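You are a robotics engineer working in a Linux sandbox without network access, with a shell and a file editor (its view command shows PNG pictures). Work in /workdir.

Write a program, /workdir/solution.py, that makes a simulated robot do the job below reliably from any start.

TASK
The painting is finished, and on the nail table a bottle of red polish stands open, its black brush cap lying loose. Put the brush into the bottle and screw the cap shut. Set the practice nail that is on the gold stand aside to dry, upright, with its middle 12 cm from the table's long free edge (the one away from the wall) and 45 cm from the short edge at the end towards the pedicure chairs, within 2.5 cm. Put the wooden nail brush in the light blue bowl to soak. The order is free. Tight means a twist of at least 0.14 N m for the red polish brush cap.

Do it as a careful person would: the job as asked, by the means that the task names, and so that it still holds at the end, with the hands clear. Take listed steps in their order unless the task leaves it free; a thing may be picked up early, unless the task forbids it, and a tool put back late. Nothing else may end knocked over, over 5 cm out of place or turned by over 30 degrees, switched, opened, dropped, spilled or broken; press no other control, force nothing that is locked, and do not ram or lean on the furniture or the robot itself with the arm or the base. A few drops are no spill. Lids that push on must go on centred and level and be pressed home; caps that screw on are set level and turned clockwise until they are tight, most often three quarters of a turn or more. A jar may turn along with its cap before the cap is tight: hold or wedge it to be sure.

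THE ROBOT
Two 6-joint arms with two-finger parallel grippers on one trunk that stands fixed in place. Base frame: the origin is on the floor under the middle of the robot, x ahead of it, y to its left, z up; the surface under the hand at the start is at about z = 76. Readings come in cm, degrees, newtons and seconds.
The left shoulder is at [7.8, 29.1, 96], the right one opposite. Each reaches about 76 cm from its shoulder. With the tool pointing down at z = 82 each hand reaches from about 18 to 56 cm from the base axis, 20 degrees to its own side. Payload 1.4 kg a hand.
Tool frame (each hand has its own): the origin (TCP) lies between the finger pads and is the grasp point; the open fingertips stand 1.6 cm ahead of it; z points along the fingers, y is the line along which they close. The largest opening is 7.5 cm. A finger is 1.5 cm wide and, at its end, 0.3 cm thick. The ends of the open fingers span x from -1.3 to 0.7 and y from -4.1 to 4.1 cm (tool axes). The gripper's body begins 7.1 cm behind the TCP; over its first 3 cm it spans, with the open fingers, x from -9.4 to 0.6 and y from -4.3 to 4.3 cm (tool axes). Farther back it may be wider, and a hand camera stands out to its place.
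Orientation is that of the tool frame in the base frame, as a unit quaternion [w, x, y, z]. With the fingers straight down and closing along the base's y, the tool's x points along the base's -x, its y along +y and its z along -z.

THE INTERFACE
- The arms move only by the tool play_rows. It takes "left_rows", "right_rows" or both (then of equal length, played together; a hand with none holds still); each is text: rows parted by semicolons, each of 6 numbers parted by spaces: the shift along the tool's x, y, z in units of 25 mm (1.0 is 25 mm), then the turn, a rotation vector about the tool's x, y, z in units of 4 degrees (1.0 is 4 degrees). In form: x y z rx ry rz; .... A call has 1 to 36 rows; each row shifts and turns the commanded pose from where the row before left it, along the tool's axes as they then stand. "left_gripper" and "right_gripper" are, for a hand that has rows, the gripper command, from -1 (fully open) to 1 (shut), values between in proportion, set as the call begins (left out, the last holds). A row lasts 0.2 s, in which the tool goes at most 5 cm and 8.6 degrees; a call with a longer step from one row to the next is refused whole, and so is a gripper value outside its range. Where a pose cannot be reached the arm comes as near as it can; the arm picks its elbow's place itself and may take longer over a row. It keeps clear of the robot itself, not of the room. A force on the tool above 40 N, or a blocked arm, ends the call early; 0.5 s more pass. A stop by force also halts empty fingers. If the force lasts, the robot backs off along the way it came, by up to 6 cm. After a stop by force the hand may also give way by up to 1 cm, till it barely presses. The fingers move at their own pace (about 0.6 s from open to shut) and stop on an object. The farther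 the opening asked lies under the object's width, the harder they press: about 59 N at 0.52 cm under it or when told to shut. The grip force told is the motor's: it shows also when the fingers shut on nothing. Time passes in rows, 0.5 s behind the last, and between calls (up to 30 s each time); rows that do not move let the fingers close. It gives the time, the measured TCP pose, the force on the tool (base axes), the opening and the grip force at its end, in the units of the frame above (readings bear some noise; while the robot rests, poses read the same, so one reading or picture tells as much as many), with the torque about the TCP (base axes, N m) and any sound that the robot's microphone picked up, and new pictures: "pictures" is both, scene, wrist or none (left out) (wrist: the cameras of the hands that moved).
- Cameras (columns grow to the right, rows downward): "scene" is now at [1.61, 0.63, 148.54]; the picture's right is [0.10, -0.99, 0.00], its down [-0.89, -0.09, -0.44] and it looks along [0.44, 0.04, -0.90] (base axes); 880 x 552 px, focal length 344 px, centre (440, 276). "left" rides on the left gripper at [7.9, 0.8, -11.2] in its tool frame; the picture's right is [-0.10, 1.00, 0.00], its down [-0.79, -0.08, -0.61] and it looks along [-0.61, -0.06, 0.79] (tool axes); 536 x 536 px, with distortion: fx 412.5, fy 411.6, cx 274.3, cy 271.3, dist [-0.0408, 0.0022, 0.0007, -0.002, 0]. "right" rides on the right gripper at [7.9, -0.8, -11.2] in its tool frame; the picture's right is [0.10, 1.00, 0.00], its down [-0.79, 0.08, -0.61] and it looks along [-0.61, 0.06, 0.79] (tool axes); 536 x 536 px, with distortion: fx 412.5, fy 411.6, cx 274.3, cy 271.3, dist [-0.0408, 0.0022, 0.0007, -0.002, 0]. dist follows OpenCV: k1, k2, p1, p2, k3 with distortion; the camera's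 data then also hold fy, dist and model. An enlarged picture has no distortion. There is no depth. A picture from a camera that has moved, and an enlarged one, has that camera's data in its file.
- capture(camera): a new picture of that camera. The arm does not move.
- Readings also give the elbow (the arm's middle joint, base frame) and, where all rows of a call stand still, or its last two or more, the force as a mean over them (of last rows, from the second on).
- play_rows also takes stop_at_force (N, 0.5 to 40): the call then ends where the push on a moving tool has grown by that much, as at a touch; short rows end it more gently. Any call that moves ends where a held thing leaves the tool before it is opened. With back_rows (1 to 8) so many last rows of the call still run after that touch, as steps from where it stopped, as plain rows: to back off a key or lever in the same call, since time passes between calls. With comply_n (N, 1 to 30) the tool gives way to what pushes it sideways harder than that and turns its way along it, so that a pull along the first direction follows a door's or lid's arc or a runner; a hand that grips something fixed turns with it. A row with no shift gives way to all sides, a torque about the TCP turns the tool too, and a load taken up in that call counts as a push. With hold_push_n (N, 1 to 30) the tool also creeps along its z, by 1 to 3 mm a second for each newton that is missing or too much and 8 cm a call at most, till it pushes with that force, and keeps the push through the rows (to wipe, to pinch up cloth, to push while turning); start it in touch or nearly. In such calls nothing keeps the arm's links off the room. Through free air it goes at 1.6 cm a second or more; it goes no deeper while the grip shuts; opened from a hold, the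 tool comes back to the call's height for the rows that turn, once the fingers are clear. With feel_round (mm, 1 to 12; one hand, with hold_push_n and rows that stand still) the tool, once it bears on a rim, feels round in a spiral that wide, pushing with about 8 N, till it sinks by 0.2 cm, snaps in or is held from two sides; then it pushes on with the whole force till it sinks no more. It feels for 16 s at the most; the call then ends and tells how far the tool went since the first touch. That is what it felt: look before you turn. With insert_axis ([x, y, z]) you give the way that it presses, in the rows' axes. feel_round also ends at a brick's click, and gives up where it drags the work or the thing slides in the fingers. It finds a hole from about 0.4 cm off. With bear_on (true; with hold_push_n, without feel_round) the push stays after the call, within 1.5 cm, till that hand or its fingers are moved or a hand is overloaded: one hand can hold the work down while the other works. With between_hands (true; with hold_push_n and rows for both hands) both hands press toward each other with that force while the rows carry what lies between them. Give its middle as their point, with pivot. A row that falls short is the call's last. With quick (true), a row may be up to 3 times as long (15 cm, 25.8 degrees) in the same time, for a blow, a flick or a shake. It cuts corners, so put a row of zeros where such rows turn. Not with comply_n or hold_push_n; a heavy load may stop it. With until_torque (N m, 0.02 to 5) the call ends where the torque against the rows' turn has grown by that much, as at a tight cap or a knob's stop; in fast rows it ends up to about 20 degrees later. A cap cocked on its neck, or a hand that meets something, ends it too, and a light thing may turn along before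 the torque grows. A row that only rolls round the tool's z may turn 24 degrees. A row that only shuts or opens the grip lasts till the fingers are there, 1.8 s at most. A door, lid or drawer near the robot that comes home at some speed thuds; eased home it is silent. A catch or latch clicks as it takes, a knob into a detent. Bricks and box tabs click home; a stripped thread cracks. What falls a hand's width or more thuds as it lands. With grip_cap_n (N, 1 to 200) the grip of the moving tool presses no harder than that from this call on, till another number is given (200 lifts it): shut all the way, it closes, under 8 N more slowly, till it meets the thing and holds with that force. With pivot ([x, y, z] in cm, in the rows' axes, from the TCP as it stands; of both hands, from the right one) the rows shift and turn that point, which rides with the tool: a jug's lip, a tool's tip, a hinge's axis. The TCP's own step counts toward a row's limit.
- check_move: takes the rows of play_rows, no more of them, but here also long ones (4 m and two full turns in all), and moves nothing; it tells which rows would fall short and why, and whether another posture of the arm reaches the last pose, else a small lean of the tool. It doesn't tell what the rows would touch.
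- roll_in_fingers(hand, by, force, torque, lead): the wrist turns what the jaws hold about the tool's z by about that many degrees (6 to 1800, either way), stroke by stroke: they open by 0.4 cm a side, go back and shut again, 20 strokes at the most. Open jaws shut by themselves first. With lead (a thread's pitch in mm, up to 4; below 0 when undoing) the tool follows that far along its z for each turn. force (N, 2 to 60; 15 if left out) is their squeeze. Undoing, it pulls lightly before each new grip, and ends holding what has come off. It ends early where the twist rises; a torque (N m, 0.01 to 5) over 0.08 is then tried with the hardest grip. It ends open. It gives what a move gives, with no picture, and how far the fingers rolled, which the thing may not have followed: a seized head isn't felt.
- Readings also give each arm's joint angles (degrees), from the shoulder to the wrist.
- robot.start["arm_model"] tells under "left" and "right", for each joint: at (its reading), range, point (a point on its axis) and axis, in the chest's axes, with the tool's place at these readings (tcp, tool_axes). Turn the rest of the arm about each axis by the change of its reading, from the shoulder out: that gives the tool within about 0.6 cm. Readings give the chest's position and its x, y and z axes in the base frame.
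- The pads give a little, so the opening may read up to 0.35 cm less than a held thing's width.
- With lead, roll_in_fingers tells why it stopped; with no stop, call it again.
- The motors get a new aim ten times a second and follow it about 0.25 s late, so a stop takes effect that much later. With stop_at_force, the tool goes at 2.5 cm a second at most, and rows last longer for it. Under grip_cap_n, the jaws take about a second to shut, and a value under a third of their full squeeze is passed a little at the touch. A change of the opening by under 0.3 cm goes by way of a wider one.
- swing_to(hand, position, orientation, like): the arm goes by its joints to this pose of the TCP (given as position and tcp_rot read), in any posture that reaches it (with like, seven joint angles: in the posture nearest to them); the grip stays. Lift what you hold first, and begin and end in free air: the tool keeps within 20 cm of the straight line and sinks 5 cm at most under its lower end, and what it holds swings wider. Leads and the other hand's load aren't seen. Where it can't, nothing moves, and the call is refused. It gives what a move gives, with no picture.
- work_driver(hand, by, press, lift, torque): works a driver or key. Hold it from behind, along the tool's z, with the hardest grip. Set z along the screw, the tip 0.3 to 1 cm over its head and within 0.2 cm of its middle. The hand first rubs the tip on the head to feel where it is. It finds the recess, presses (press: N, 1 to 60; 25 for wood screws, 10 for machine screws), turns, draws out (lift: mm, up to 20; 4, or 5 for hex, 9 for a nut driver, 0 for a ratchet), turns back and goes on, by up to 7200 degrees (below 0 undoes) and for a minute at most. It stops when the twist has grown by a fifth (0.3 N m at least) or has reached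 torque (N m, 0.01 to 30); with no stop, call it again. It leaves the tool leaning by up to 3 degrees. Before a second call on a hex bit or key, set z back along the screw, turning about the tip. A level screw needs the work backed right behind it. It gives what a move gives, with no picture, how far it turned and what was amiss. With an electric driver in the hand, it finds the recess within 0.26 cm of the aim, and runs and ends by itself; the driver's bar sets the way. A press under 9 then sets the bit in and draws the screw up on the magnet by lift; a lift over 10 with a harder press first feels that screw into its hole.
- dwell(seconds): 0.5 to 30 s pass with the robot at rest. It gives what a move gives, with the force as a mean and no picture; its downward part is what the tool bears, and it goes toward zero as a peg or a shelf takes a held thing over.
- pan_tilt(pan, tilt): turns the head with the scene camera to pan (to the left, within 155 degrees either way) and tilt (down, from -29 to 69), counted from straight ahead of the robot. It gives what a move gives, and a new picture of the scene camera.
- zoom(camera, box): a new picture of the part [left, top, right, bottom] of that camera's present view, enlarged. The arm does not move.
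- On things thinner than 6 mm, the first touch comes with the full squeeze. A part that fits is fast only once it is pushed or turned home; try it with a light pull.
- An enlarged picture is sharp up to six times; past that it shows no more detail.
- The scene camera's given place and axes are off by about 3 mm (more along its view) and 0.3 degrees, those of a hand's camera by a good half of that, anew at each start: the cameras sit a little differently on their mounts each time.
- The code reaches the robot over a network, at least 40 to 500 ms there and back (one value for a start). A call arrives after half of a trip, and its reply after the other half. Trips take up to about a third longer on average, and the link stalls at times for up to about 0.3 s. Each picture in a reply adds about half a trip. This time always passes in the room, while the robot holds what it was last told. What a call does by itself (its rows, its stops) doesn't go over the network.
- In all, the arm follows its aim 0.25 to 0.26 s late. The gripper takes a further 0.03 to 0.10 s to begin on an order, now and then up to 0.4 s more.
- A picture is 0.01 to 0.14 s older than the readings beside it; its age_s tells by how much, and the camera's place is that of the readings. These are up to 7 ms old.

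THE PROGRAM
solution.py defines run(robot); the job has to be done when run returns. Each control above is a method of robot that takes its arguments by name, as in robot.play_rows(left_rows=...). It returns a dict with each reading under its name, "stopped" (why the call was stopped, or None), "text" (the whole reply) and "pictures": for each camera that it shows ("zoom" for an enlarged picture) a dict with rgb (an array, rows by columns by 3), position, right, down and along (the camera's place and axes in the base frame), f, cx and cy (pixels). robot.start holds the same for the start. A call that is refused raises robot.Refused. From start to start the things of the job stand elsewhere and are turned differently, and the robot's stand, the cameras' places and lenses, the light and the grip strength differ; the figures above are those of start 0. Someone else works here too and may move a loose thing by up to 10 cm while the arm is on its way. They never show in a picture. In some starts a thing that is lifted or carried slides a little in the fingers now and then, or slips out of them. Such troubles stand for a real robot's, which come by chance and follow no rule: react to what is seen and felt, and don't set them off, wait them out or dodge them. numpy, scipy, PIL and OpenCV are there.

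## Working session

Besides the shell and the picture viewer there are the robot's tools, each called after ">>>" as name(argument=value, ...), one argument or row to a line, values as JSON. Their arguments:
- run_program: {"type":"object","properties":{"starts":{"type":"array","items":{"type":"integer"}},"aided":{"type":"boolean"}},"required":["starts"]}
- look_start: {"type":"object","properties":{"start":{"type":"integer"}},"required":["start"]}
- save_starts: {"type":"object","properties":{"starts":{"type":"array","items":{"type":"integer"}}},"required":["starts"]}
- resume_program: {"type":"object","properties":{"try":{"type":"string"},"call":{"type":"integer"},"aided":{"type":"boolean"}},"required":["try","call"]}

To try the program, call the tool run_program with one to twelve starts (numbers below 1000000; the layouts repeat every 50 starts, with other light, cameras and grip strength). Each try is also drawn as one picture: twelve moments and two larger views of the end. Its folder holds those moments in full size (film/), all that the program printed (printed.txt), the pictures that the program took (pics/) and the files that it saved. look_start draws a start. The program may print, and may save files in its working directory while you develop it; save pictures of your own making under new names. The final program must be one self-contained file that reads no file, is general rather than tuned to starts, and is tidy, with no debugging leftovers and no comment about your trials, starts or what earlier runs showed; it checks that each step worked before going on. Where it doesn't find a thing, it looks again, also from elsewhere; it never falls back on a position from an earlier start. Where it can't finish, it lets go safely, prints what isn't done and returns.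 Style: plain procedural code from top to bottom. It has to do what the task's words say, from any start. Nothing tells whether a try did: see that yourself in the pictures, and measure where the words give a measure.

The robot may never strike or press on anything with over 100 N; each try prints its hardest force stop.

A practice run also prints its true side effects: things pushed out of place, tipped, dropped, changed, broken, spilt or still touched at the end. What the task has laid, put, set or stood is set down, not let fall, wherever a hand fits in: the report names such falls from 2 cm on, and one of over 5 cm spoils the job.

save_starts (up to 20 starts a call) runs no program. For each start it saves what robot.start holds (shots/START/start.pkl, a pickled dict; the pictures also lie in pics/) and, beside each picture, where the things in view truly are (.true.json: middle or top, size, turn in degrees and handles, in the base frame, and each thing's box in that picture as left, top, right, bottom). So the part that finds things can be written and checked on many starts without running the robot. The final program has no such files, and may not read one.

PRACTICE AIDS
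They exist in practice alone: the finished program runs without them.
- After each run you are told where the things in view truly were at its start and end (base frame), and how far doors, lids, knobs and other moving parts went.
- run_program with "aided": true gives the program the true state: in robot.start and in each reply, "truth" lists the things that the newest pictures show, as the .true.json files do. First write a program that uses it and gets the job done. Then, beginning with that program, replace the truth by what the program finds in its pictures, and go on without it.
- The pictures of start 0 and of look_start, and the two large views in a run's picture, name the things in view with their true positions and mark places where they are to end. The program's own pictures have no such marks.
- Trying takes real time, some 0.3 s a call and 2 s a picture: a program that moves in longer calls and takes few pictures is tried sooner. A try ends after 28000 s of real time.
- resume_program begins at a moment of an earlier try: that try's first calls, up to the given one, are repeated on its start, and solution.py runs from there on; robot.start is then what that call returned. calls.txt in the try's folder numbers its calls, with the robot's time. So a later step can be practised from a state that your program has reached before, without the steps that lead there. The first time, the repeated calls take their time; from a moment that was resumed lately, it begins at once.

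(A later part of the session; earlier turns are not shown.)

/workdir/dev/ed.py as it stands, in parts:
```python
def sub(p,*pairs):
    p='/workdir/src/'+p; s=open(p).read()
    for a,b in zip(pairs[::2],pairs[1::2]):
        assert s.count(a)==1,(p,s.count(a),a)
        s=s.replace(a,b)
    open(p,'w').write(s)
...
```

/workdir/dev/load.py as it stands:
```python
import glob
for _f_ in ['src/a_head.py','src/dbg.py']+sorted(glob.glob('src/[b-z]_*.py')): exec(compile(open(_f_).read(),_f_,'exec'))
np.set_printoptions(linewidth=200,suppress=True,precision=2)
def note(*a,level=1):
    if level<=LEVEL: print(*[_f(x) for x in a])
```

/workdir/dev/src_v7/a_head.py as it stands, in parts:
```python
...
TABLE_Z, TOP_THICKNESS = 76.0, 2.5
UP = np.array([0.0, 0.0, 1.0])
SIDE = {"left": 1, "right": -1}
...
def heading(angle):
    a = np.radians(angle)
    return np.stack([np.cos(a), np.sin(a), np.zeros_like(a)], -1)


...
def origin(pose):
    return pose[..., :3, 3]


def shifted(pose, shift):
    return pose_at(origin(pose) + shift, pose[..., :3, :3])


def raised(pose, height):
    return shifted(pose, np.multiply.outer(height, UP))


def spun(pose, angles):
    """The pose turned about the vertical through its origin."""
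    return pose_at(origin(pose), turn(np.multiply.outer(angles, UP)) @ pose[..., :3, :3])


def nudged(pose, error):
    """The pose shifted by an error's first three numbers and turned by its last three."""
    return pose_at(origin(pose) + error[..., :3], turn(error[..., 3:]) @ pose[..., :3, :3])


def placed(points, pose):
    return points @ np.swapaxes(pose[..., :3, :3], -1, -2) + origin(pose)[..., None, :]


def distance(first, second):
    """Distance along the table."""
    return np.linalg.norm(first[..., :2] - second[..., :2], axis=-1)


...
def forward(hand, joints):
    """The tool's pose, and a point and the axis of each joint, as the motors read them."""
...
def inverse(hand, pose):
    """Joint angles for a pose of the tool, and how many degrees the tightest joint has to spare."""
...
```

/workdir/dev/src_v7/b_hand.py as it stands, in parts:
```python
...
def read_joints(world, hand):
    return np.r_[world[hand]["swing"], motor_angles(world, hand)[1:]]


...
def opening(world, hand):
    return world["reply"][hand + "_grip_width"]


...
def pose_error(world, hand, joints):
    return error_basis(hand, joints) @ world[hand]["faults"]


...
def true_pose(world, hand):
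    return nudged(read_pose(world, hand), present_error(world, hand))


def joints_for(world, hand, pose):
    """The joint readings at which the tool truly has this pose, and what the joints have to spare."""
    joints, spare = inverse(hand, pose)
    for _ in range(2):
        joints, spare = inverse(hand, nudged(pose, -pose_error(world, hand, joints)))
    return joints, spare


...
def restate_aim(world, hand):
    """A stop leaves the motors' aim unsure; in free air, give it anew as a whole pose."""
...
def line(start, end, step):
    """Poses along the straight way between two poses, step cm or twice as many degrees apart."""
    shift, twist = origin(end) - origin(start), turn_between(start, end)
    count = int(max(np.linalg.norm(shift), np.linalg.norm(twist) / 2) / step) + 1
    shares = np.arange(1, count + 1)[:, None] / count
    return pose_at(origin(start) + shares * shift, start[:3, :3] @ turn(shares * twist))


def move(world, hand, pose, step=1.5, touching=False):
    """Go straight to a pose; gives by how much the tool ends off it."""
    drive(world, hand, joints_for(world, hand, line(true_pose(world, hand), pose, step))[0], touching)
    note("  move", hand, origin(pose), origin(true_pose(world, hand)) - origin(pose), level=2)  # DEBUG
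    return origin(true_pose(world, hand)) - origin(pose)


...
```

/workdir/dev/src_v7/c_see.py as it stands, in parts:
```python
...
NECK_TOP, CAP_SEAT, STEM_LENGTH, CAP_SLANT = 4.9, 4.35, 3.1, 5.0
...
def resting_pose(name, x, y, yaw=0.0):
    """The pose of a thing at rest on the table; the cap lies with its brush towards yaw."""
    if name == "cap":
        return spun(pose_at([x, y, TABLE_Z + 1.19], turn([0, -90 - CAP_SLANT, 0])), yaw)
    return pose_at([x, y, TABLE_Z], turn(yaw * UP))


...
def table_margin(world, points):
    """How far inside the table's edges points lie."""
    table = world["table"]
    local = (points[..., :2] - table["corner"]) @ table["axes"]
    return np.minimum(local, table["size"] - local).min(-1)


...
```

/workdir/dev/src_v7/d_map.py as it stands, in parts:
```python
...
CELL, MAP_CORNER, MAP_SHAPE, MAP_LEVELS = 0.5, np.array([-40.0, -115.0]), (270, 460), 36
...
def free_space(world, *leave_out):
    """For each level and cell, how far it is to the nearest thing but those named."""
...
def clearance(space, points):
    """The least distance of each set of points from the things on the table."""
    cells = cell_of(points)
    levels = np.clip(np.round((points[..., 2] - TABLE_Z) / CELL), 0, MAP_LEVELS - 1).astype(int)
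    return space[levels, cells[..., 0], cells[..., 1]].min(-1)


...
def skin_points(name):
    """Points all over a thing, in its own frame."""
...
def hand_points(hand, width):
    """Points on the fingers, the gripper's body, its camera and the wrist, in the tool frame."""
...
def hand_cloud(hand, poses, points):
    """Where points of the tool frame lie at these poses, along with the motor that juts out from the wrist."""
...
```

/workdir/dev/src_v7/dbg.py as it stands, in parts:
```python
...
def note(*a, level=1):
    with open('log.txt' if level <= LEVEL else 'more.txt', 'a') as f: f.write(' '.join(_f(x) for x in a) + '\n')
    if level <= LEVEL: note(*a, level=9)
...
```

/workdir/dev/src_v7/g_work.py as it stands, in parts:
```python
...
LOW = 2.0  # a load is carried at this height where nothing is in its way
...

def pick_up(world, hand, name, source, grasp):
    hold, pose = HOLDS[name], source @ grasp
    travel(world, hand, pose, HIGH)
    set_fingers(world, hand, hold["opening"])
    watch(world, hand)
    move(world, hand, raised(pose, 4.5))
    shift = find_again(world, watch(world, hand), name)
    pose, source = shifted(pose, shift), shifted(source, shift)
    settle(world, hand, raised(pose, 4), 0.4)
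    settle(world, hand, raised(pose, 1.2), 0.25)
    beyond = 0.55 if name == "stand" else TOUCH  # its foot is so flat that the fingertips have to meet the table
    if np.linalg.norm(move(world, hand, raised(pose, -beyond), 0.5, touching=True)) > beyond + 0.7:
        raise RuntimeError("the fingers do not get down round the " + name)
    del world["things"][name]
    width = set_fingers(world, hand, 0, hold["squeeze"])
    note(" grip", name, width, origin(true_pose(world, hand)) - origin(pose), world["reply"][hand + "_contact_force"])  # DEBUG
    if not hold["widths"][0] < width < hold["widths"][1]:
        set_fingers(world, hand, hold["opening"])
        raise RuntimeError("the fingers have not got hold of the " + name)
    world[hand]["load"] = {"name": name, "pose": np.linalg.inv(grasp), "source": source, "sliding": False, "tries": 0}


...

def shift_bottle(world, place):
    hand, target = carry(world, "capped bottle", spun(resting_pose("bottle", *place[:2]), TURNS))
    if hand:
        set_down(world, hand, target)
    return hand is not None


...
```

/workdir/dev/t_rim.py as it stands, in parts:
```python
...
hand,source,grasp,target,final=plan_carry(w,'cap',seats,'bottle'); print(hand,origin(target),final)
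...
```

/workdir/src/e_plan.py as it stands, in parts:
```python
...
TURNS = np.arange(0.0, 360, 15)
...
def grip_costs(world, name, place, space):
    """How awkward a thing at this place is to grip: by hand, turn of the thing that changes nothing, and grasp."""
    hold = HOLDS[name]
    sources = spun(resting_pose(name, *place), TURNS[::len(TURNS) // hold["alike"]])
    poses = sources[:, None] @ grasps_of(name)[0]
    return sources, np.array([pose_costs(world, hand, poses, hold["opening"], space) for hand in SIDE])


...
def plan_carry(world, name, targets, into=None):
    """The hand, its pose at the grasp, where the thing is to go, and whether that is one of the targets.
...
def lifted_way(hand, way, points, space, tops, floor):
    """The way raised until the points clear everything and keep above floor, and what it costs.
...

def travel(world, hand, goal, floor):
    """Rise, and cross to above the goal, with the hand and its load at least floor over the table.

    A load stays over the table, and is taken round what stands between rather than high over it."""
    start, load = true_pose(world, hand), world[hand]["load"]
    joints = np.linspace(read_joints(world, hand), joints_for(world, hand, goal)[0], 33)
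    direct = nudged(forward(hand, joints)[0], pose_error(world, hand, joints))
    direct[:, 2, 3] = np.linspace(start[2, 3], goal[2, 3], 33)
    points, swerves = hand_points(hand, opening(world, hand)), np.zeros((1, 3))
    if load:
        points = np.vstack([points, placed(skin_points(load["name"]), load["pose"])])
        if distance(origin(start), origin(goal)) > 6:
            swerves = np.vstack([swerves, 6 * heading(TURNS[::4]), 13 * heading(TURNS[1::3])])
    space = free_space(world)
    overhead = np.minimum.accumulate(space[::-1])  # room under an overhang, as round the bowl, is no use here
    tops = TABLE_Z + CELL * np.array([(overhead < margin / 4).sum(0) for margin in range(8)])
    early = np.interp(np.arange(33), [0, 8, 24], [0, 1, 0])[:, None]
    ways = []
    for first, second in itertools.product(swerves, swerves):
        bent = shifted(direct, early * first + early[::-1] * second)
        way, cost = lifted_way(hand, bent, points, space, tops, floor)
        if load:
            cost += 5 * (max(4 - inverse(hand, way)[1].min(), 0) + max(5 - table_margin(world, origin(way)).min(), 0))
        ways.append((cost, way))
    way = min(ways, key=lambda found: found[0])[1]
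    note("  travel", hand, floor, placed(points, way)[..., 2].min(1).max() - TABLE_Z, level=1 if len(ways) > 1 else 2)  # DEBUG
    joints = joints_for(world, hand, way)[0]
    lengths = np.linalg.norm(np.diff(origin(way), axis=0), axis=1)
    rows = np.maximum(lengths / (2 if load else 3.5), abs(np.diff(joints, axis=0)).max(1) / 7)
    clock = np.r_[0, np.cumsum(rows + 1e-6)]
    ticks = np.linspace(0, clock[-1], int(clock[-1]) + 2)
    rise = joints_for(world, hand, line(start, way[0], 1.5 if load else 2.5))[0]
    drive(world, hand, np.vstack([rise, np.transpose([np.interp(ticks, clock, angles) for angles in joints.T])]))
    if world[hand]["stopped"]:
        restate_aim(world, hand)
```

```bash
cd /workdir && ls runs/067_start2046/*.pkl | head -40; grep -n -B3 -A6 "SETBACK" runs/067_start2046/printed.txt | cut -c1-220 | head -70; grep -n -A12 "^def line\|^def shifted\|^def drive" src/*.py
```

```text
runs/067_start2046/cap127.pkl
runs/067_start2046/cap140.pkl
runs/067_start2046/sight138.pkl
runs/067_start2046/sight148.pkl
runs/067_start2046/sight173.pkl
runs/067_start2046/sight267.pkl
runs/067_start2046/world064.pkl
runs/067_start2046/world101.pkl
runs/067_start2046/world192.pkl
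runs/067_start2046/world238.pkl
runs/067_start2046/world419.pkl
runs/067_start2046/world462.pkl
runs/067_start2046/world501.pkl
runs/067_start2046/world542.pkl
runs/067_start2046/world583.pkl
src/a_head.py:68:def shifted(pose, shift):
src/a_head.py-69-    return pose_at(origin(pose) + shift, pose[..., :3, :3])
src/a_head.py-70-
src/a_head.py-71-
src/a_head.py-72-def raised(pose, height):
src/a_head.py-73-    return shifted(pose, np.multiply.outer(height, UP))
src/a_head.py-74-
src/a_head.py-75-
src/a_head.py-76-def spun(pose, angles):
src/a_head.py-77-    """The pose turned about the vertical through its origin."""
src/a_head.py-78-    return pose_at(origin(pose), turn(np.multiply.outer(angles, UP)) @ pose[..., :3, :3])
src/a_head.py-79-
src/a_head.py-80-
--
src/b_hand.py:195:def drive(world, hand, path, touching=False):
src/b_hand.py-196-    """Lead the joints along a path of readings, aiming ahead by what friction and weight hold them back.
src/b_hand.py-197-
src/b_hand.py-198-    Both are learnt from where the joints come to rest, unless the tool may be touching something."""
src/b_hand.py-199-    arm, joints = world[hand], read_joints(world, hand)
src/b_hand.py-200-    aims = []
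src/b_hand.py-201-    for goal in np.clip(path, JOINT_LOW + 1, JOINT_HIGH - 1):
src/b_hand.py-202-        arm["drag"] = np.clip(arm["drag"] + (goal - joints) / 0.1, -1, 1)
src/b_hand.py-203-        aims.append(np.clip(goal + arm["sag"] + arm["stick"] * arm["drag"], JOINT_LOW + 0.3, JOINT_HIGH - 0.3))
src/b_hand.py-204-        joints = goal
src/b_hand.py-205-    play(world, hand, aims)
src/b_hand.py-206-    short = joints - read_joints(world, hand)
src/b_hand.py-207-    note("   drive", hand, arm["drag"], short, arm["sag"], arm["stick"], level=3)  # DEBUG
--
src/b_hand.py:215:def line(start, end, step):
src/b_hand.py-216-    """Poses along the straight way between two poses, step cm or twice as many degrees apart."""
src/b_hand.py-217-    shift, twist = origin(end) - origin(start), turn_between(start, end)
src/b_hand.py-218-    count = int(max(np.linalg.norm(shift), np.linalg.norm(twist) / 2) / step) + 1
src/b_hand.py-219-    shares = np.arange(1, count + 1)[:, None] / count
src/b_hand.py-220-    return pose_at(origin(start) + shares * shift, start[:3, :3] @ turn(shares * twist))
src/b_hand.py-221-
src/b_hand.py-222-
src/b_hand.py-223-def move(world, hand, pose, step=1.5, touching=False):
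src/b_hand.py-224-    """Go straight to a pose; gives by how much the tool ends off it."""
src/b_hand.py-225-    drive(world, hand, joints_for(world, hand, line(true_pose(world, hand), pose, step))[0], touching)
src/b_hand.py-226-    note("  move", hand, origin(pose), origin(true_pose(world, hand)) - origin(pose), level=2)  # DEBUG
src/b_hand.py-227-    return origin(true_pose(world, hand)) - origin(pose)
--
src/g_work.py:207:def line_up(world, hand, foot, axes):
src/g_work.py-208-    """Bring the cap before the bottle, sight both, and lift the brush over the neck; gives the bottle's foot."""
src/g_work.py-209-    pose = seating(world, hand, foot, axes)
src/g_work.py-210-    outlooks = shifted(pose, (TIP_RIM - 1) * UP - np.outer([5, 3.5, 2.5], heading(bearing(pose[:3, 2]))))
src/g_work.py-211-    free = np.isfinite(pose_costs(world, hand, outlooks, 2.2, free_space(world)))
src/g_work.py-212-    outlook = outlooks[free.argmax()] if free.any() else raised(pose, TIP_RIM + 1)
src/g_work.py-213-    travel(world, hand, outlook, LOW)
src/g_work.py-214-    check_load(world, hand)
src/g_work.py-215-    watch(world, hand)
src/g_work.py-216-    move(world, hand, outlook)
src/g_work.py-217-    foot = sight_bottle(world, hand, foot)[0]
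src/g_work.py-218-    travel(world, hand, raised(seating(world, hand, foot, axes), TIP_RIM + 1.2), NECK_TOP + 1.2)
src/g_work.py-219-    measure_cap(world, hand)
```

```bash
cd /workdir && grep -l "neither hand can bring" runs/0[5-7]*/printed.txt; for f in $(grep -l "neither hand can bring" runs/0[6-7]*/printed.txt); do echo == $f; grep -n "Setback\|plan \|relay\|direct\|screwing" $f | cut -c1-200; done
cat > dev/t_home.py <<'EOF'
exec(open('dev/t_side.py').read().split("UPR=")[0])
LEVEL=0
for f in sorted(glob.glob('runs/0[5-6]*_start*46/world*.pkl')+glob.glob('runs/0[5-6]*_start*96/world*.pkl')):
    w=pickle.load(open(f,'rb'))
    if w.get('home') is not None and w['tight']:
        sp=free_space(w,'capped bottle')
        print(f,np.round(w['home'],1),np.round(w['things']['capped bottle'],1))
        print('  home',grip_costs(w,'capped bottle',w['home'][:2],sp)[1].min(1).round(1).tolist())
        print('  here',grip_costs(w,'capped bottle',w['things']['capped bottle'],sp)[1].min(1).round(1).tolist())
EOF
python3 dev/t_home.py
```

```text
runs/067_start2046/printed.txt
runs/073_start3046/printed.txt
== runs/067_start2046/printed.txt
2:Setback in screwing the red polish shut: neither hand can bring the capped bottle to its place.
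== runs/073_start3046/printed.txt
2:Setback in screwing the red polish shut: neither hand can bring the capped bottle to its place.
3:Setback in screwing the red polish shut: neither hand can bring the capped bottle to its place.
runs/053_start1096/world451.pkl [ 66.6   1.1 -14.6] [44.5 -6.6 -2.4]
  home [[inf, inf, inf, inf, inf, inf, 3.9], [inf, inf, inf, inf, inf, inf, 6.4]]
  here [[2.8, 3.8, 3.5, 1.6, 1.6, 1.6, 1.6], [1.6, 1.6, 1.6, 1.6, 1.6, 1.6, 1.6]]
runs/067_start2046/world419.pkl [ 65.7   1.6 -16.7] [42.1 -4.  -2.1]
  home [[inf, inf, inf, inf, inf, inf, 9.0], [inf, inf, inf, inf, inf, inf, inf]]
  here [[2.1, 2.3, 1.8, 1.6, 1.6, 1.6, 1.6], [1.6, 1.6, 1.6, 1.6, 1.6, 1.6, 1.6]]
```

```bash
cd /workdir && cat > /tmp/e1.py <<'EOF'
exec(open('/workdir/dev/ed.py').read())
sub('g_work.py', '''def shift_bottle(world, place):
    hand, target''', '''def shift_bottle(world, place):
    """Take the capped bottle a stage towards a place, or the nearest to it that a hand can reach."""
    space = free_space(world, "capped bottle")
    nearby = place[:2] + np.vstack([np.zeros(3), heading(TURNS[::3]), 2 * heading(TURNS[::3])])[:, :2]
    place = next((spot for spot in nearby if grip_costs(world, "capped bottle", spot, space)[1].min() < np.inf), place)
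    hand, target''')
sub('e_plan.py', '''def travel(world, hand, goal, floor):''', '''def sidestep(hand, pose, points, space):
    """The least step after which the points can rise freely: a load may lie under the bowl's flaring wall."""
    steps = np.vstack([length * (heading(TURNS[::2]) + 0.2 * UP) for length in (0, 0.6, 1.2, 1.8, 2.4)])
    room = clearance(space, hand_cloud(hand, shifted(pose, steps), points))
    return steps[(np.minimum(room, 0.4) - 0.1 * np.linalg.norm(steps, axis=1)).argmax()]


def travel(world, hand, goal, floor):''')
sub('e_plan.py', '''    points, swerves = hand_points(hand, opening(world, hand)), np.zeros((1, 3))
    if load:
        points = np.vstack([points, placed(skin_points(load["name"]), load["pose"])])
        if distance(origin(start), origin(goal)) > 6:
            swerves = np.vstack([swerves, 6 * heading(TURNS[::4]), 13 * heading(TURNS[1::3])])
    space = free_space(world)
    overhead = np.minimum.accumulate(space[::-1])  # room under an overhang, as round the bowl, is no use here
    tops = TABLE_Z + CELL * np.array([(overhead < margin / 4).sum(0) for margin in range(8)])
''', '''    points, swerves = hand_points(hand, opening(world, hand)), np.zeros((1, 3))
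    space = np.minimum.accumulate(free_space(world)[::-1])[::-1]  # room under an overhang is of no use here
    if load:
        points = np.vstack([points, placed(skin_points(load["name"]), load["pose"])])
        direct = shifted(direct, np.outer(np.linspace(1, 0, 33), sidestep(hand, start, points, space)))
        note("  sidestep", origin(direct[0]) - origin(start), level=1 if distance(origin(direct[0]), origin(start)) > 0.3 else 2)  # DEBUG
        if distance(origin(start), origin(goal)) > 6:
            swerves = np.vstack([swerves, 6 * heading(TURNS[::4]), 13 * heading(TURNS[1::3])])
    tops = TABLE_Z + CELL * np.array([(space < margin / 4).sum(0) for margin in range(8)])
    tops = np.maximum(tops, tops[0] + CELL * (tops[0] > TABLE_Z))
''')
sub('e_plan.py', '''    rise = joints_for(world, hand, line(start, way[0], 1.5 if load else 2.5))[0]
''', '''    rise = joints_for(world, hand, np.concatenate([direct[:1], line(direct[0], way[0], 1.5 if load else 2.5)]))[0]
''')
EOF
python3 /tmp/e1.py && dev/mk.sh && python3 dev/t_rim.py; grep -n -A8 "^def true_pose\|^def read_pose\|^def joints_for\|^def read_joints\|^def play" src/*.py
```

```text
bowl [ 37.77 -14.96  -1.17]
cap [ 41.02  -6.03 107.42]
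right [ 40.   -35.    77.19] False
lowest point over the rim, row by row: [14.4 15.7 17.  18.3 19.6 20.8 20.8  6.6  6.7  7.1  7.3  7.5  7.5  8.1 10.7 11.  13.  20.7 99.  99.  99.  99.  99.  99.  99.  99. ]
src/b_hand.py:7:def read_joints(world, hand):
src/b_hand.py-8-    return np.r_[world[hand]["swing"], motor_angles(world, hand)[1:]]
src/b_hand.py-9-
src/b_hand.py-10-
src/b_hand.py:11:def read_pose(world, hand):
src/b_hand.py-12-    w, x, y, z = world["reply"][hand + "_tcp_rot"]
src/b_hand.py-13-    return pose_at(world["reply"][hand + "_position"], Rotation.from_quat([x, y, z, w]).as_matrix())
src/b_hand.py-14-
src/b_hand.py-15-
src/b_hand.py-16-def opening(world, hand):
src/b_hand.py-17-    return world["reply"][hand + "_grip_width"]
src/b_hand.py-18-
src/b_hand.py-19-
--
src/b_hand.py:64:def true_pose(world, hand):
src/b_hand.py-65-    return nudged(read_pose(world, hand), present_error(world, hand))
src/b_hand.py-66-
src/b_hand.py-67-
src/b_hand.py:68:def joints_for(world, hand, pose):
src/b_hand.py-69-    """The joint readings at which the tool truly has this pose, and what the joints have to spare."""
src/b_hand.py-70-    joints, spare = inverse(hand, pose)
src/b_hand.py-71-    for _ in range(2):
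src/b_hand.py-72-        joints, spare = inverse(hand, nudged(pose, -pose_error(world, hand, joints)))
src/b_hand.py-73-    return joints, spare
src/b_hand.py-74-
src/b_hand.py-75-
src/b_hand.py-76-def displaced(picture, read, error):
--
src/b_hand.py:162:def play(world, hand, aims, **options):
src/b_hand.py-163-    """Send the motors through these joint angles."""
src/b_hand.py-164-    arm = world[hand]
src/b_hand.py-165-    aims = np.vstack([arm["aim"], aims])
src/b_hand.py-166-    poses = forward(hand, aims)[0]
src/b_hand.py-167-    rows = []
src/b_hand.py-168-    for start, end, aim in zip(poses, poses[1:], aims[1:]):
src/b_hand.py-169-        arm["swing"] = trailing(arm["swing"], aim[0], 4 * BACKLASH)
src/b_hand.py-170-        shift, twist = origin(end) - origin(start), turn_between(start, end)
```

```bash
cd /workdir && cat > /tmp/e2.py <<'EOF'
exec(open('/workdir/dev/ed.py').read())
sub('e_plan.py', '''    points, swerves = hand_points(hand, opening(world, hand)), np.zeros((1, 3))
''','''    points, aside, swerves = hand_points(hand, opening(world, hand)), start, np.zeros((1, 3))
''')
sub('e_plan.py', '''        direct = shifted(direct, np.outer(np.linspace(1, 0, 33), sidestep(hand, start, points, space)))
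        note("  sidestep", origin(direct[0]) - origin(start), level=1 if distance(origin(direct[0]), origin(start)) > 0.3 else 2)  # DEBUG
''','''        aside = sidestep(hand, start, points, space)
        direct = shifted(direct, np.linspace(origin(aside) - origin(start), 0, 33))
        note("  sidestep", origin(aside) - origin(start), level=1 if distance(origin(aside), origin(start)) > 0.3 else 2)  # DEBUG
''')
sub('e_plan.py', '''    rise = joints_for(world, hand, np.concatenate([direct[:1], line(direct[0], way[0], 1.5 if load else 2.5)]))[0]
    drive(world, hand, np.vstack([rise, np.transpose([np.interp(ticks, clock, angles) for angles in joints.T])]))
''','''    rise = np.concatenate([line(start, aside, 0.4)[:-1], line(aside, way[0], 1.5 if load else 2.5)])
    across = np.transpose([np.interp(ticks, clock, angles) for angles in joints.T])
    drive(world, hand, np.vstack([joints_for(world, hand, rise)[0], across]))
''')
sub('e_plan.py', '''    """The least step after which the points can rise freely: a load may lie under the bowl's flaring wall."""
''','''    """The nearest pose from which the points can rise freely: a load may lie under the bowl's flaring wall."""
''')
sub('e_plan.py', '''    return steps[(np.minimum(room, 0.4) - 0.1 * np.linalg.norm(steps, axis=1)).argmax()]
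''','''    return shifted(pose, steps[(np.minimum(room, 0.4) - 0.1 * np.linalg.norm(steps, axis=1)).argmax()])
''')
EOF
python3 /tmp/e2.py && dev/mk.sh && python3 dev/t_rim.py
cat > dev/t_step.py <<'EOF'
exec(open('dev/t_side.py').read().split("UPR=")[0])
LEVEL=0
def one(f):
    global drive
    w=pickle.load(open(f,'rb')); w['tints']={}
    for h in SIDE: w[h].setdefault('mishaps',[])
    if not {'cap','bottle','bowl'}<=w['things'].keys(): return
    seats = spun(raised(resting_pose("bottle", *w["things"]["bottle"]), CAP_SEAT), TURNS)
    try: hand,source,grasp,target,final=plan_carry(w,'cap',seats,'bottle')
    except RuntimeError as e: print(f,e); return
    del w['things']['cap']
    q=joints_for(w,hand,source@grasp)[0]; p=forward(hand,q)[0]
    w['reply']={**w['reply'],hand+'_joint angles':np.insert(q,2,0),hand+'_position':origin(p),hand+'_tcp_rot':np.roll(Rotation.from_matrix(p[:3,:3]).as_quat(),1),hand+'_grip_width':2}
    w[hand].update(swing=q[0],stopped=False,load={'name':'cap','pose':np.linalg.inv(grasp)})
    got=[]
    drive=lambda w,h,path,touching=False: got.append(path)
    travel(w,hand,target@grasp if not final else true_pose(w,hand),LOW)
    J=got[0]; P=nudged(forward(hand,J)[0],pose_error(w,hand,J))
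    pts=np.concatenate([placed(skin_points('cap'),P@np.linalg.inv(grasp)),placed(hand_points(hand,2),P)],1)
    sp=np.minimum.accumulate(free_space(w)[::-1])[::-1]
    allp=np.vstack([hand_points(hand,2),placed(skin_points('cap'),np.linalg.inv(grasp))])
    st=origin(sidestep(hand,true_pose(w,hand),allp,sp))-origin(true_pose(w,hand))
    print(f.split('/')[1],hand,final,'step',st.round(1),'clear',clearance(free_space(w),pts).round(1)[:12], 'min',clearance(free_space(w),pts).min().round(2),'top',(pts[...,2].min(1).max()-TABLE_Z).round(1))
fs=[sorted(glob.glob(d+'/world*.pkl'),key=lambda s:int(s.split('world')[1][:-4]))[0] for d in sorted(glob.glob('runs/0[56][0567]_start2*'))]
with Pool(8) as p: p.map(one,fs)
EOF
time python3 dev/t_step.py | sort
```

```text
bowl [ 37.77 -14.96  -1.17]
cap [ 41.02  -6.03 107.42]
right [ 40.   -35.    77.19] False
lowest point over the rim, row by row: [-0.1  0.2  0.9 15.7 17.  18.3 19.6 20.8 20.8  6.6  6.7  7.1  7.3  7.5  7.5  8.1 10.7 11.  13.  20.7 99.  99.  99.  99.  99.  99.  99.  99. ]Traceback (most recent call last):
  File "/workdir/dev/t_step.py", line 24, in <module>
    fs=[sorted(glob.glob(d+'/world*.pkl'),key=lambda s:int(s.split('world')[1][:-4]))[0] for d in sorted(glob.glob('runs/0[56][0567]_start2*'))]
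        ~~~~~~~~~~~~~~~~~~~~~~~~~~~~~~~~~~~~~~~~~~~~~~~~~~~~~~~~~~~~~~~~~~~~~~~~~~~~~^^^
IndexError: list index out of range

real	0m0.346s
user	0m0.519s
sys	0m0.032s
```

```bash
cd /workdir && sed -i "s|for d in sorted(glob.glob('runs/0\[56\]\[0567\]_start2\*'))\]|for d in sorted(glob.glob('runs/0[56][0567]_start2*')) if glob.glob(d+'/world*.pkl')]|" dev/t_step.py && time python3 dev/t_step.py 2>&1 | sort | cut -c1-200
```

```text
055_start2000 left False step [0. 0. 0.] clear [0.8 0.8 0.8 1.8 3.2 4.5 5.5 6.2 5.1 4.6 3.7 3.5] min 0.75 top 2.0
055_start2001 right False step [0. 0. 0.] clear [ 4.4  4.7  4.7  5.1  5.8  6.4  7.2  7.8  8.7  9.3 10.4 11.1] min 4.36 top 2.0
055_start2002 right False step [0. 0. 0.] clear [6.8 6.2 6.2 6.2 6.2 6.4 7.  7.2 7.3 7.7 7.7 8.3] min 6.25 top 2.0
055_start2003 right True step [0. 0. 0.] clear [0.9 1.6 1.6 1.6] min 0.87 top 2.0
055_start2004 right False step [0. 0. 0.] clear [3.  2.8 2.8 3.8 4.8 5.9 5.3 5.5 5.1 4.7 4.3 4.5] min 2.75 top 2.0
055_start2005 right False step [0.  0.6 0.1] clear [0.2 0.8 1.2 1.2 1.5 2.2 3.  3.6 4.1 4.2 4.1 4. ] min 0.25 top 2.0
055_start2006 right False step [0.6 1.  0.2] clear [0.8 1.2 1.2 1.2 1.2 1.2 1.2 1.8 2.6 3.1 3.9 4.6] min 0.75 top 2.0
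055_start2007 right True step [0. 0. 0.] clear [2.8 3.1 3.1 3.1] min 2.75 top 2.0
055_start2008 right False step [0. 0. 0.] clear [6.1 6.5 6.5 7.1 7.1 6.8 6.6 6.6 6.1 6.3 6.4 7. ] min 6.06 top 2.0
055_start2009 right False step [0.5 0.3 0.1] clear [1.2 1.2 0.8 0.8 1.5 2.6 3.7 3.4 2.5 2.  2.3 2.8] min 0.85 top 2.0
055_start2010 left False step [0. 0. 0.] clear [2.7 3.  3.  3.1 2.9 3.1 2.2 1.9 2.2 1.8 2.  2.2] min 1.81 top 2.0
055_start2011 left False step [0. 0. 0.] clear [3.9 4.4 4.4 5.2 6.5 6.7 6.3 5.8 5.9 6.1] min 3.85 top 2.0
056_start2012 right False step [0. 0. 0.] clear [5.2 5.3 5.3 5.3 5.8 5.8 5.8 6.3 6.8 7.  6.6 6.6] min 4.75 top 2.0
056_start2013 left False step [0. 0. 0.] clear [4.7 5.2 5.2 4.5 3.5 3.5 3.4 3.9 3.8 4.1 3.8 3.8] min 3.39 top 2.0
056_start2014 right False step [0.6 1.  0.2] clear [0.8 1.2 1.2 1.2 1.2 1.2 1.2 1.8 1.9 2.6 3.3 3.6] min 0.75 top 2.0
056_start2015 right False step [0. 0. 0.] clear [3.4 3.3 3.3 3.5 4.3 5.1 5.9 6.8 7.8 8.  8.  7. ] min 3.35 top 2.0
056_start2016 right False step [0. 0. 0.] clear [3.7 3.9 3.9 4.1 4.6 5.2 6.  6.8 7.  6.8 6.5 6.4] min 3.67 top 2.0
056_start2017 right False step [0. 0. 0.] clear [4.7 5.5 5.5 5.8 6.1 5.8] min 4.67 top 2.0
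056_start2018 right False step [0. 0. 0.] clear [2.8 2.8 2.8 2.8 2.8 3.2 3.2 3.8 3.9 4.5 5.1 5.2] min 2.75 top 2.0
056_start2019 right False step [0. 0. 0.] clear [1.6 2.2 2.2 2.3 2.  2.  1.9 1.8 2.1 2.  1.9 1.9] min 1.64 top 4.9
056_start2020 right False step [0. 0. 0.] clear [3.6 3.7 3.7 3.3 3.2 3.4 4.8 4.9 4.6 4.8 4.8 4.7] min 2.72 top 2.0
056_start2021 right False step [0. 0. 0.] clear [5.1 5.  5.  4.6 4.  3.6 3.2 3.2 2.9 2.9 2.9 2.9] min 2.95 top 2.0
056_start2022 right False step [0. 0. 0.] clear [3.2 3.2 3.2 3.8 3.8 4.2 4.7 4.7 5.2 5.9 6.5 7.3] min 3.25 top 2.0
056_start2023 right False step [0. 0. 0.] clear [ 7.5  7.8  7.8  8.4  8.8  9.2  9.7 10.   9.9  9.8  9.7  9.5] min 7.51 top 2.0
057_start2004 right False step [0. 0. 0.] clear [3.  2.8 2.8 3.8 4.8 6.2 5.8 5.5 5.1 4.7 4.8 4.5] min 2.75 top 2.0
057_start2011 left False step [0. 0. 0.] clear [3.9 4.4 4.4 5.2 6.5 6.7 6.3 5.8 5.9 6.1] min 3.85 top 2.0
057_start2012 right False step [0. 0. 0.] clear [5.2 5.3 5.3 5.3 5.8 5.8 5.8 6.3 6.8 7.  6.6 6.6] min 4.49 top 2.0
057_start2013 left False step [0. 0. 0.] clear [4.7 5.2 5.2 4.5 3.5 3.5 3.4 3.9 3.8 4.1 3.8 3.8] min 3.39 top 2.0
057_start2014 right False step [0.6 1.  0.2] clear [0.8 1.2 1.2 1.2 1.2 1.2 1.2 1.8 1.9 2.6 3.3 3.6] min 0.75 top 2.0
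057_start2019 right False step [0. 0. 0.] clear [1.6 2.2 2.2 2.3 2.  2.  1.9 1.8 2.1 2.  1.9 1.9] min 1.64 top 4.9
057_start2023 right False step [0. 0. 0.] clear [7.5 7.8 7.8 8.4 8.8 9.2 9.7 9.6 9.9 9.8 9.7 9.6] min 7.51 top 2.0
060_start2024 right False step [0. 0. 0.] clear [3.2 3.  3.  3.3 4.1 4.8 5.8 6.2 7.  8.  9.  9.5] min 3.05 top 2.0
060_start2025 right False step [0. 0. 0.] clear [7.9 8.  8.  8.3 8.2 8.4 8.  7.5 7.  7.  7.1 7. ] min 5.53 top 2.0
060_start2026 right False step [0. 0. 0.] clear [9.4 9.5 9.5 9.9 9.5 9.3 9.2 9.2 8.6 8.5 8.5 8.5] min 8.48 top 2.0
060_start2027 right False step [0.6 0.  0.1] clear [1.2 0.8 0.8 0.8 1.2 2.2 3.8 4.8 6.2 6.8 6.9 6.8] min 0.85 top 2.0
060_start2028 right True step [0. 0. 0.] clear [2.3 2.7 2.7 2.7] min 2.3 top 2.0
060_start2029 right False step [0.5 0.3 0.1] clear [0.8 1.2 0.8 0.8 1.8 3.  4.4 4.  3.5 3.3 3.1 2.9] min 0.85 top 2.0
060_start2030 left False step [0. 0. 0.] clear [6.  6.3 6.3 7.5 8.  6.5 5.5 4.4 3.8 3.5 4.1 4.8] min 3.52 top 2.0
060_start2031 left False step [0. 0. 0.] clear [4.1 4.6 4.6 4.8 4.5 5.  5.4 5.7 6.5 7.1 8.1] min 4.13 top 2.0
060_start2032 right False step [0. 0. 0.] clear [0.8 0.8 0.8 1.2 1.8 2.8 3.8 5.2 6.2 6.2 6.4 6.4] min 0.85 top 2.0
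060_start2033 right False step [0. 0. 0.] clear [2.4 2.6 2.6 2.2 2.  2.3 2.4 2.8 3.3 3.8 4.3 4.9] min 1.99 top 2.0
060_start2034 right False step [0. 0. 0.] clear [5.6 6.  6.  5.7 5.3 4.6 3.9 4.  4.6 5.3 5.8 6.7] min 3.87 top 2.0
060_start2035 left False step [0. 0. 0.] clear [3.  3.6 3.6 3.9 4.4 5.2 6.2 7.3 8.6 9.1] min 2.95 top 2.0
066_start2011 left False step [0. 0. 0.] clear [3.9 4.4 4.4 5.2 6.5 6.7 6.3 5.8 5.9 6.1] min 3.85 top 2.0
066_start2012 right False step [0. 0. 0.] clear [5.2 5.3 5.3 5.3 5.8 5.8 5.8 6.3 6.4 7.  7.  6.6] min 4.49 top 2.0
066_start2014 right False step [0.6 1.  0.2] clear [0.8 1.2 1.2 1.2 1.2 1.2 1.2 1.8 1.9 2.6 3.3 3.5] min 0.75 top 2.0
066_start2023 right False step [0. 0. 0.] clear [7.5 7.8 7.8 8.4 8.8 9.2 9.7 9.7 9.9 9.8 9.7 9.5] min 7.51 top 2.0
066_start2025 right False step [0. 0. 0.] clear [7.9 8.  8.  8.4 8.7 8.5 8.1 7.8 7.5 7.3 7.6 8. ] min 5.25 top 2.0
066_start2026 right False step [0. 0. 0.] clear [9.4 9.6 9.6 9.9 9.5 9.3 9.2 9.2 8.6 8.5 8.5 8.5] min 8.48 top 2.0
066_start2028 right True step [0. 0. 0.] clear [2.3 2.7 2.7 2.7] min 2.3 top 2.0
066_start2030 left False step [0. 0. 0.] clear [6.  6.3 6.3 7.5 8.  6.5 5.5 4.4 3.8 3.5 4.1 4.8] min 3.52 top 2.0
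066_start2035 left False step [0. 0. 0.] clear [3.  3.6 3.6 3.9 4.4 5.2 6.2 7.3 8.6 9.1] min 2.95 top 2.0
067_start2036 right False step [0. 0. 0.] clear [5.6 7.9 7.9 7.2 6.5 5.6 5.2 5.4] min 5.17 top 2.0
067_start2037 right False step [0. 0. 0.] clear [1.5 1.3 1.3 1.8 2.6 3.7 4.8 5.8 7.3 7.4 7.3 7.2] min 1.35 top 2.0
067_start2038 right False step [0. 0. 0.] clear [6.4 6.7 6.7 7.2 7.3 7.3 7.8 7.8 8.3 8.3 8.3 8.3] min 6.42 top 2.0
067_start2039 right False step [0. 0. 0.] clear [2.6 2.6 2.6 3.5 4.4 5.  4.2 3.4 3.4 3.7 4.7 5.2] min 2.65 top 2.0
067_start2040 right False step [0. 0. 0.] clear [7.  7.4 7.4 7.9 8.4 8.1 8.1 8.  8.2 8.8 8.9 9. ] min 7.03 top 2.0
067_start2041 right False step [0. 0. 0.] clear [5.2 5.5 5.5 5.9 5.7 6.1 6.3 6.7 6.9 7.  6.9 6.4] min 5.24 top 2.0
067_start2042 right False step [0. 0. 0.] clear [3.9 4.  4.  3.4 3.4 3.9 4.  4.2 3.9 3.2 2.8 3. ] min 2.81 top 2.0
067_start2043 right False step [0. 0. 0.] clear [7.1 7.3 7.3 8.5 9.  7.9 7.  6.3 5.9 6.5 6.8 7.5] min 5.92 top 2.0
067_start2045 right False step [0.  1.8 0.4] clear [-0.2  0.2  0.2  0.8  1.2  1.2  1.2  1.8  2.3  2.1  1.8  1.9] min -0.25 top 4.8
067_start2046 right False step [0. 0. 0.] clear [6.1 6.4 6.4 6.5 6.1 5.9 5.8 6.1 6.5 6.8 7.6 8.3] min 5.79 top 2.0
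067_start2047 left False step [0. 0. 0.] clear [3.2 3.2 3.2 4.3 5.3 5.5 4.9 4.7 4.5 4.  4.2 4.7] min 3.25 top 2.0
runs/067_start2044/world089.pkl neither hand can get at the cap
real	0m52.510s
user	1m37.605s
sys	0m5.411s
```

```bash
cd /workdir && python3 - <<'EOF'
s=open('src/e_plan.py').read()
a=s.index('def sidestep(')
new='''def headroom(world):
    """The free space without what lies under an overhang."""
    return np.minimum.accumulate(free_space(world)[::-1])[::-1]


def laden_points(world, hand):
    """Points on a hand and on its load, in the tool frame."""
    points, load = hand_points(hand, opening(world, hand)), world[hand]["load"]
    return np.vstack([points, placed(skin_points(load["name"]), load["pose"])]) if load else points


def sidestep(world, hand):
    """Draw what has just been gripped to where it can rise freely: it may lie under the bowl's flaring wall."""
    steps = np.vstack([length * (heading(TURNS[::2]) + 0.2 * UP) for length in (0, 0.6, 1.2, 1.8, 2.4)])
    poses = shifted(true_pose(world, hand), steps)
    room = clearance(headroom(world), hand_cloud(hand, poses, laden_points(world, hand)))
    best = (np.minimum(room, 0.4) - 0.1 * np.linalg.norm(steps, axis=1)).argmax()
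    if steps[best].any():
        note("  sidestep", steps[best])  # DEBUG
        move(world, hand, poses[best], 0.4, touching=True)


def travel(world, hand, goal, floor):
    """Rise, and cross to above the goal, with the hand and its load at least floor over the table.

    A load stays over the table, and is taken round what stands between rather than high over it."""
    start, load = true_pose(world, hand), world[hand]["load"]
    joints = np.linspace(read_joints(world, hand), joints_for(world, hand, goal)[0], 33)
    direct = nudged(forward(hand, joints)[0], pose_error(world, hand, joints))
    direct[:, 2, 3] = np.linspace(start[2, 3], goal[2, 3], 33)
    points, space, swerves = laden_points(world, hand), headroom(world), np.zeros((1, 3))
    if load and distance(origin(start), origin(goal)) > 6:
        swerves = np.vstack([swerves, 6 * heading(TURNS[::4]), 13 * heading(TURNS[1::3])])
    tops = TABLE_Z + CELL * np.array([(space < margin / 4).sum(0) for margin in range(8)])
    tops = np.maximum(tops, tops[0] + CELL * (tops[0] > TABLE_Z))
    early = np.interp(np.arange(33), [0, 8, 24], [0, 1, 0])[:, None]
    ways = []
    for first, second in itertools.product(swerves, swerves):
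        bent = shifted(direct, early * first + early[::-1] * second)
        way, cost = lifted_way(hand, bent, points, space, tops, floor)
        if load:
            cost += 5 * (max(4 - inverse(hand, way)[1].min(), 0) + max(5 - table_margin(world, origin(way)).min(), 0))
        ways.append((cost, way))
    way = min(ways, key=lambda found: found[0])[1]
    note("  travel", hand, floor, placed(points, way)[..., 2].min(1).max() - TABLE_Z, level=1 if len(ways) > 1 else 2)  # DEBUG
    joints = joints_for(world, hand, way)[0]
    lengths = np.linalg.norm(np.diff(origin(way), axis=0), axis=1)
    rows = np.maximum(lengths / (2 if load else 3.5), abs(np.diff(joints, axis=0)).max(1) / 7)
    clock = np.r_[0, np.cumsum(rows + 1e-6)]
    ticks = np.linspace(0, clock[-1], int(clock[-1]) + 2)
    rise = joints_for(world, hand, line(start, way[0], 1.5 if load else 2.5))[0]
    drive(world, hand, np.vstack([rise, np.transpose([np.interp(ticks, clock, angles) for angles in joints.T])]))
    if world[hand]["stopped"]:
        restate_aim(world, hand)


'''
open('src/e_plan.py','w').write(s[:a]+new)
exec(open('/workdir/dev/ed.py').read())
sub('g_work.py','''    pick_up(world, hand, name, source, grasp)
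    if final:''','''    pick_up(world, hand, name, source, grasp)
    sidestep(world, hand)
    if final:''')
EOF
diff src/e_plan.py dev/src_v7/e_plan.py; diff src/g_work.py dev/src_v7/g_work.py; dev/mk.sh && python3 dev/t_rim.py; dev/final.sh; python3 /tmp/chk.py | head -3; sed -n 160,245p src/b_hand.py
```

```text
173,194d172
< def headroom(world):
<     """The free space without what lies under an overhang."""
<     return np.minimum.accumulate(free_space(world)[::-1])[::-1]
< 
< 
< def laden_points(world, hand):
<     """Points on a hand and on its load, in the tool frame."""
<     points, load = hand_points(hand, opening(world, hand)), world[hand]["load"]
<     return np.vstack([points, placed(skin_points(load["name"]), load["pose"])]) if load else points
< 
< 
< def sidestep(world, hand):
<     """Draw what has just been gripped to where it can rise freely: it may lie under the bowl's flaring wall."""
<     steps = np.vstack([length * (heading(TURNS[::2]) + 0.2 * UP) for length in (0, 0.6, 1.2, 1.8, 2.4)])
<     poses = shifted(true_pose(world, hand), steps)
<     room = clearance(headroom(world), hand_cloud(hand, poses, laden_points(world, hand)))
<     best = (np.minimum(room, 0.4) - 0.1 * np.linalg.norm(steps, axis=1)).argmax()
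<     if steps[best].any():
<         note("  sidestep", steps[best])  # DEBUG
<         move(world, hand, poses[best], 0.4, touching=True)
< 
< 
203,205c181,186
<     points, space, swerves = laden_points(world, hand), headroom(world), np.zeros((1, 3))
<     if load and distance(origin(start), origin(goal)) > 6:
<         swerves = np.vstack([swerves, 6 * heading(TURNS[::4]), 13 * heading(TURNS[1::3])])
---
>     points, swerves = hand_points(hand, opening(world, hand)), np.zeros((1, 3))
>     if load:
>         points = np.vstack([points, placed(skin_points(load["name"]), load["pose"])])
>         if distance(origin(start), origin(goal)) > 6:
>             swerves = np.vstack([swerves, 6 * heading(TURNS[::4]), 13 * heading(TURNS[1::3])])
>     space = free_space(world)
207d187
<     tops = np.maximum(tops, tops[0] + CELL * (tops[0] > TABLE_Z))
80d79
<     sidestep(world, hand)
398,401d396
<     """Take the capped bottle a stage towards a place, or the nearest to it that a hand can reach."""
<     space = free_space(world, "capped bottle")
<     nearby = place[:2] + np.vstack([np.zeros(3), heading(TURNS[::3]), 2 * heading(TURNS[::3])])[:, :2]
<     place = next((spot for spot in nearby if grip_costs(world, "capped bottle", spot, space)[1].min() < np.inf), place)
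bowl [ 37.77 -14.96  -1.17]
cap [ 41.02  -6.03 107.42]
right [ 40.   -35.    77.19] False
lowest point over the rim, row by row: [ 1.1  2.5  3.8  5.2  6.5  6.5  6.6  6.7  6.8  6.8  7.   7.   7.6  9.2 10.9 12.5 14.5 99.  99.  99.  99.  99.  99.  99.  99. ]
unused top {'run'}
run undefined {'setback'}
blank runs []


def play(world, hand, aims, **options):
    """Send the motors through these joint angles."""
    arm = world[hand]
    aims = np.vstack([arm["aim"], aims])
    poses = forward(hand, aims)[0]
    rows = []
    for start, end, aim in zip(poses, poses[1:], aims[1:]):
        arm["swing"] = trailing(arm["swing"], aim[0], 4 * BACKLASH)
        shift, twist = origin(end) - origin(start), turn_between(start, end)
        parts = int(max(np.linalg.norm(shift) / 4.8, np.linalg.norm(twist) / 8.3)) + 1
        for part in range(parts):
            row = np.r_[shift @ start[:3, :3] @ turn(twist * part / parts) / 2.5, twist / 4] / parts
            rows.append(" ".join("%.5f" % value for value in row))
    for first in range(0, len(rows), 36):
        reply = world["robot"].play_rows(**{hand + "_rows": ";".join(rows[first:first + 36])}, **options)
        take_reply(world, hand, reply)
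        if reply["stopped"] or "out of reach" in reply["text"]:
            note("STOP", hand, reply["stopped"], [l for l in reply["text"].split("\n") if "reach" in l], read_joints(world, hand))  # DEBUG
            arm.update(aim=read_joints(world, hand), drag=np.zeros(6), stopped=True)
            reason = (reply["stopped"] or "out of reach").split(";")[0]
            raise RuntimeError("the %s arm stopped short (%s)" % (hand, reason))
    arm["aim"] = aims[-1]


def restate_aim(world, hand):
    """A stop leaves the motors' aim unsure; in free air, give it anew as a whole pose."""
    pose = forward(hand, world[hand]["aim"])[0]
    world[hand]["stopped"] = False
    rotation = np.roll(Rotation.from_matrix(pose[:3, :3]).as_quat(), 1)
    reply = world["robot"].swing_to(hand=hand, position=origin(pose).tolist(), orientation=rotation.tolist())
    take_reply(world, hand, reply)


def drive(world, hand, path, touching=False):
    """Lead the joints along a path of readings, aiming ahead by what friction and weight hold them back.

    Both are learnt from where the joints come to rest, unless the tool may be touching something."""
    arm, joints = world[hand], read_joints(world, hand)
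    aims = []
    for goal in np.clip(path, JOINT_LOW + 1, JOINT_HIGH - 1):
        arm["drag"] = np.clip(arm["drag"] + (goal - joints) / 0.1, -1, 1)
        aims.append(np.clip(goal + arm["sag"] + arm["stick"] * arm["drag"], JOINT_LOW + 0.3, JOINT_HIGH - 0.3))
        joints = goal
    play(world, hand, aims)
    short = joints - read_joints(world, hand)
    note("   drive", hand, arm["drag"], short, arm["sag"], arm["stick"], level=3)  # DEBUG
    trace(world, hand, touching, path)  # DEBUG
    if not touching:
        short = np.clip(short, -0.7, 0.7)
        arm["sag"] = np.clip(arm["sag"] + 0.6 * short, -3, 3)
        arm["stick"] = np.clip(arm["stick"] + 0.3 * short * arm["drag"], 0.2 * JOINT_STICK, 2 * JOINT_STICK)


def line(start, end, step):
    """Poses along the straight way between two poses, step cm or twice as many degrees apart."""
    shift, twist = origin(end) - origin(start), turn_between(start, end)
    count = int(max(np.linalg.norm(shift), np.linalg.norm(twist) / 2) / step) + 1
    shares = np.arange(1, count + 1)[:, None] / count
    return pose_at(origin(start) + shares * shift, start[:3, :3] @ turn(shares * twist))


def move(world, hand, pose, step=1.5, touching=False):
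    """Go straight to a pose; gives by how much the tool ends off it."""
    drive(world, hand, joints_for(world, hand, line(true_pose(world, hand), pose, step))[0], touching)
    note("  move", hand, origin(pose), origin(true_pose(world, hand)) - origin(pose), level=2)  # DEBUG
    return origin(true_pose(world, hand)) - origin(pose)


def settle(world, hand, pose, within=0.15):
    """Go to a pose in free air, and correct the tool until it truly stands there."""
    for _ in range(4):
        miss = np.linalg.norm(move(world, hand, pose))
        if miss < within:
            return
    if miss > 1:
        raise RuntimeError("the %s hand does not get to its place" % hand)


def set_fingers(world, hand, width, force=200):
    command = float(np.clip(1 - 2 * width / 7.5, -1, 1))
    play(world, hand, [world[hand]["aim"]] * 4, grip_cap_n=force, **{hand + "_gripper": command})
    return opening(world, hand)
```

```bash
cd /workdir && cp solution.py dev/final_v8.py && rm -rf dev/src_v8 && cp -r src dev/src_v8 && grep -c DEBUG solution.py; wc -l solution.py
```

```text
0
1798 solution.py
```

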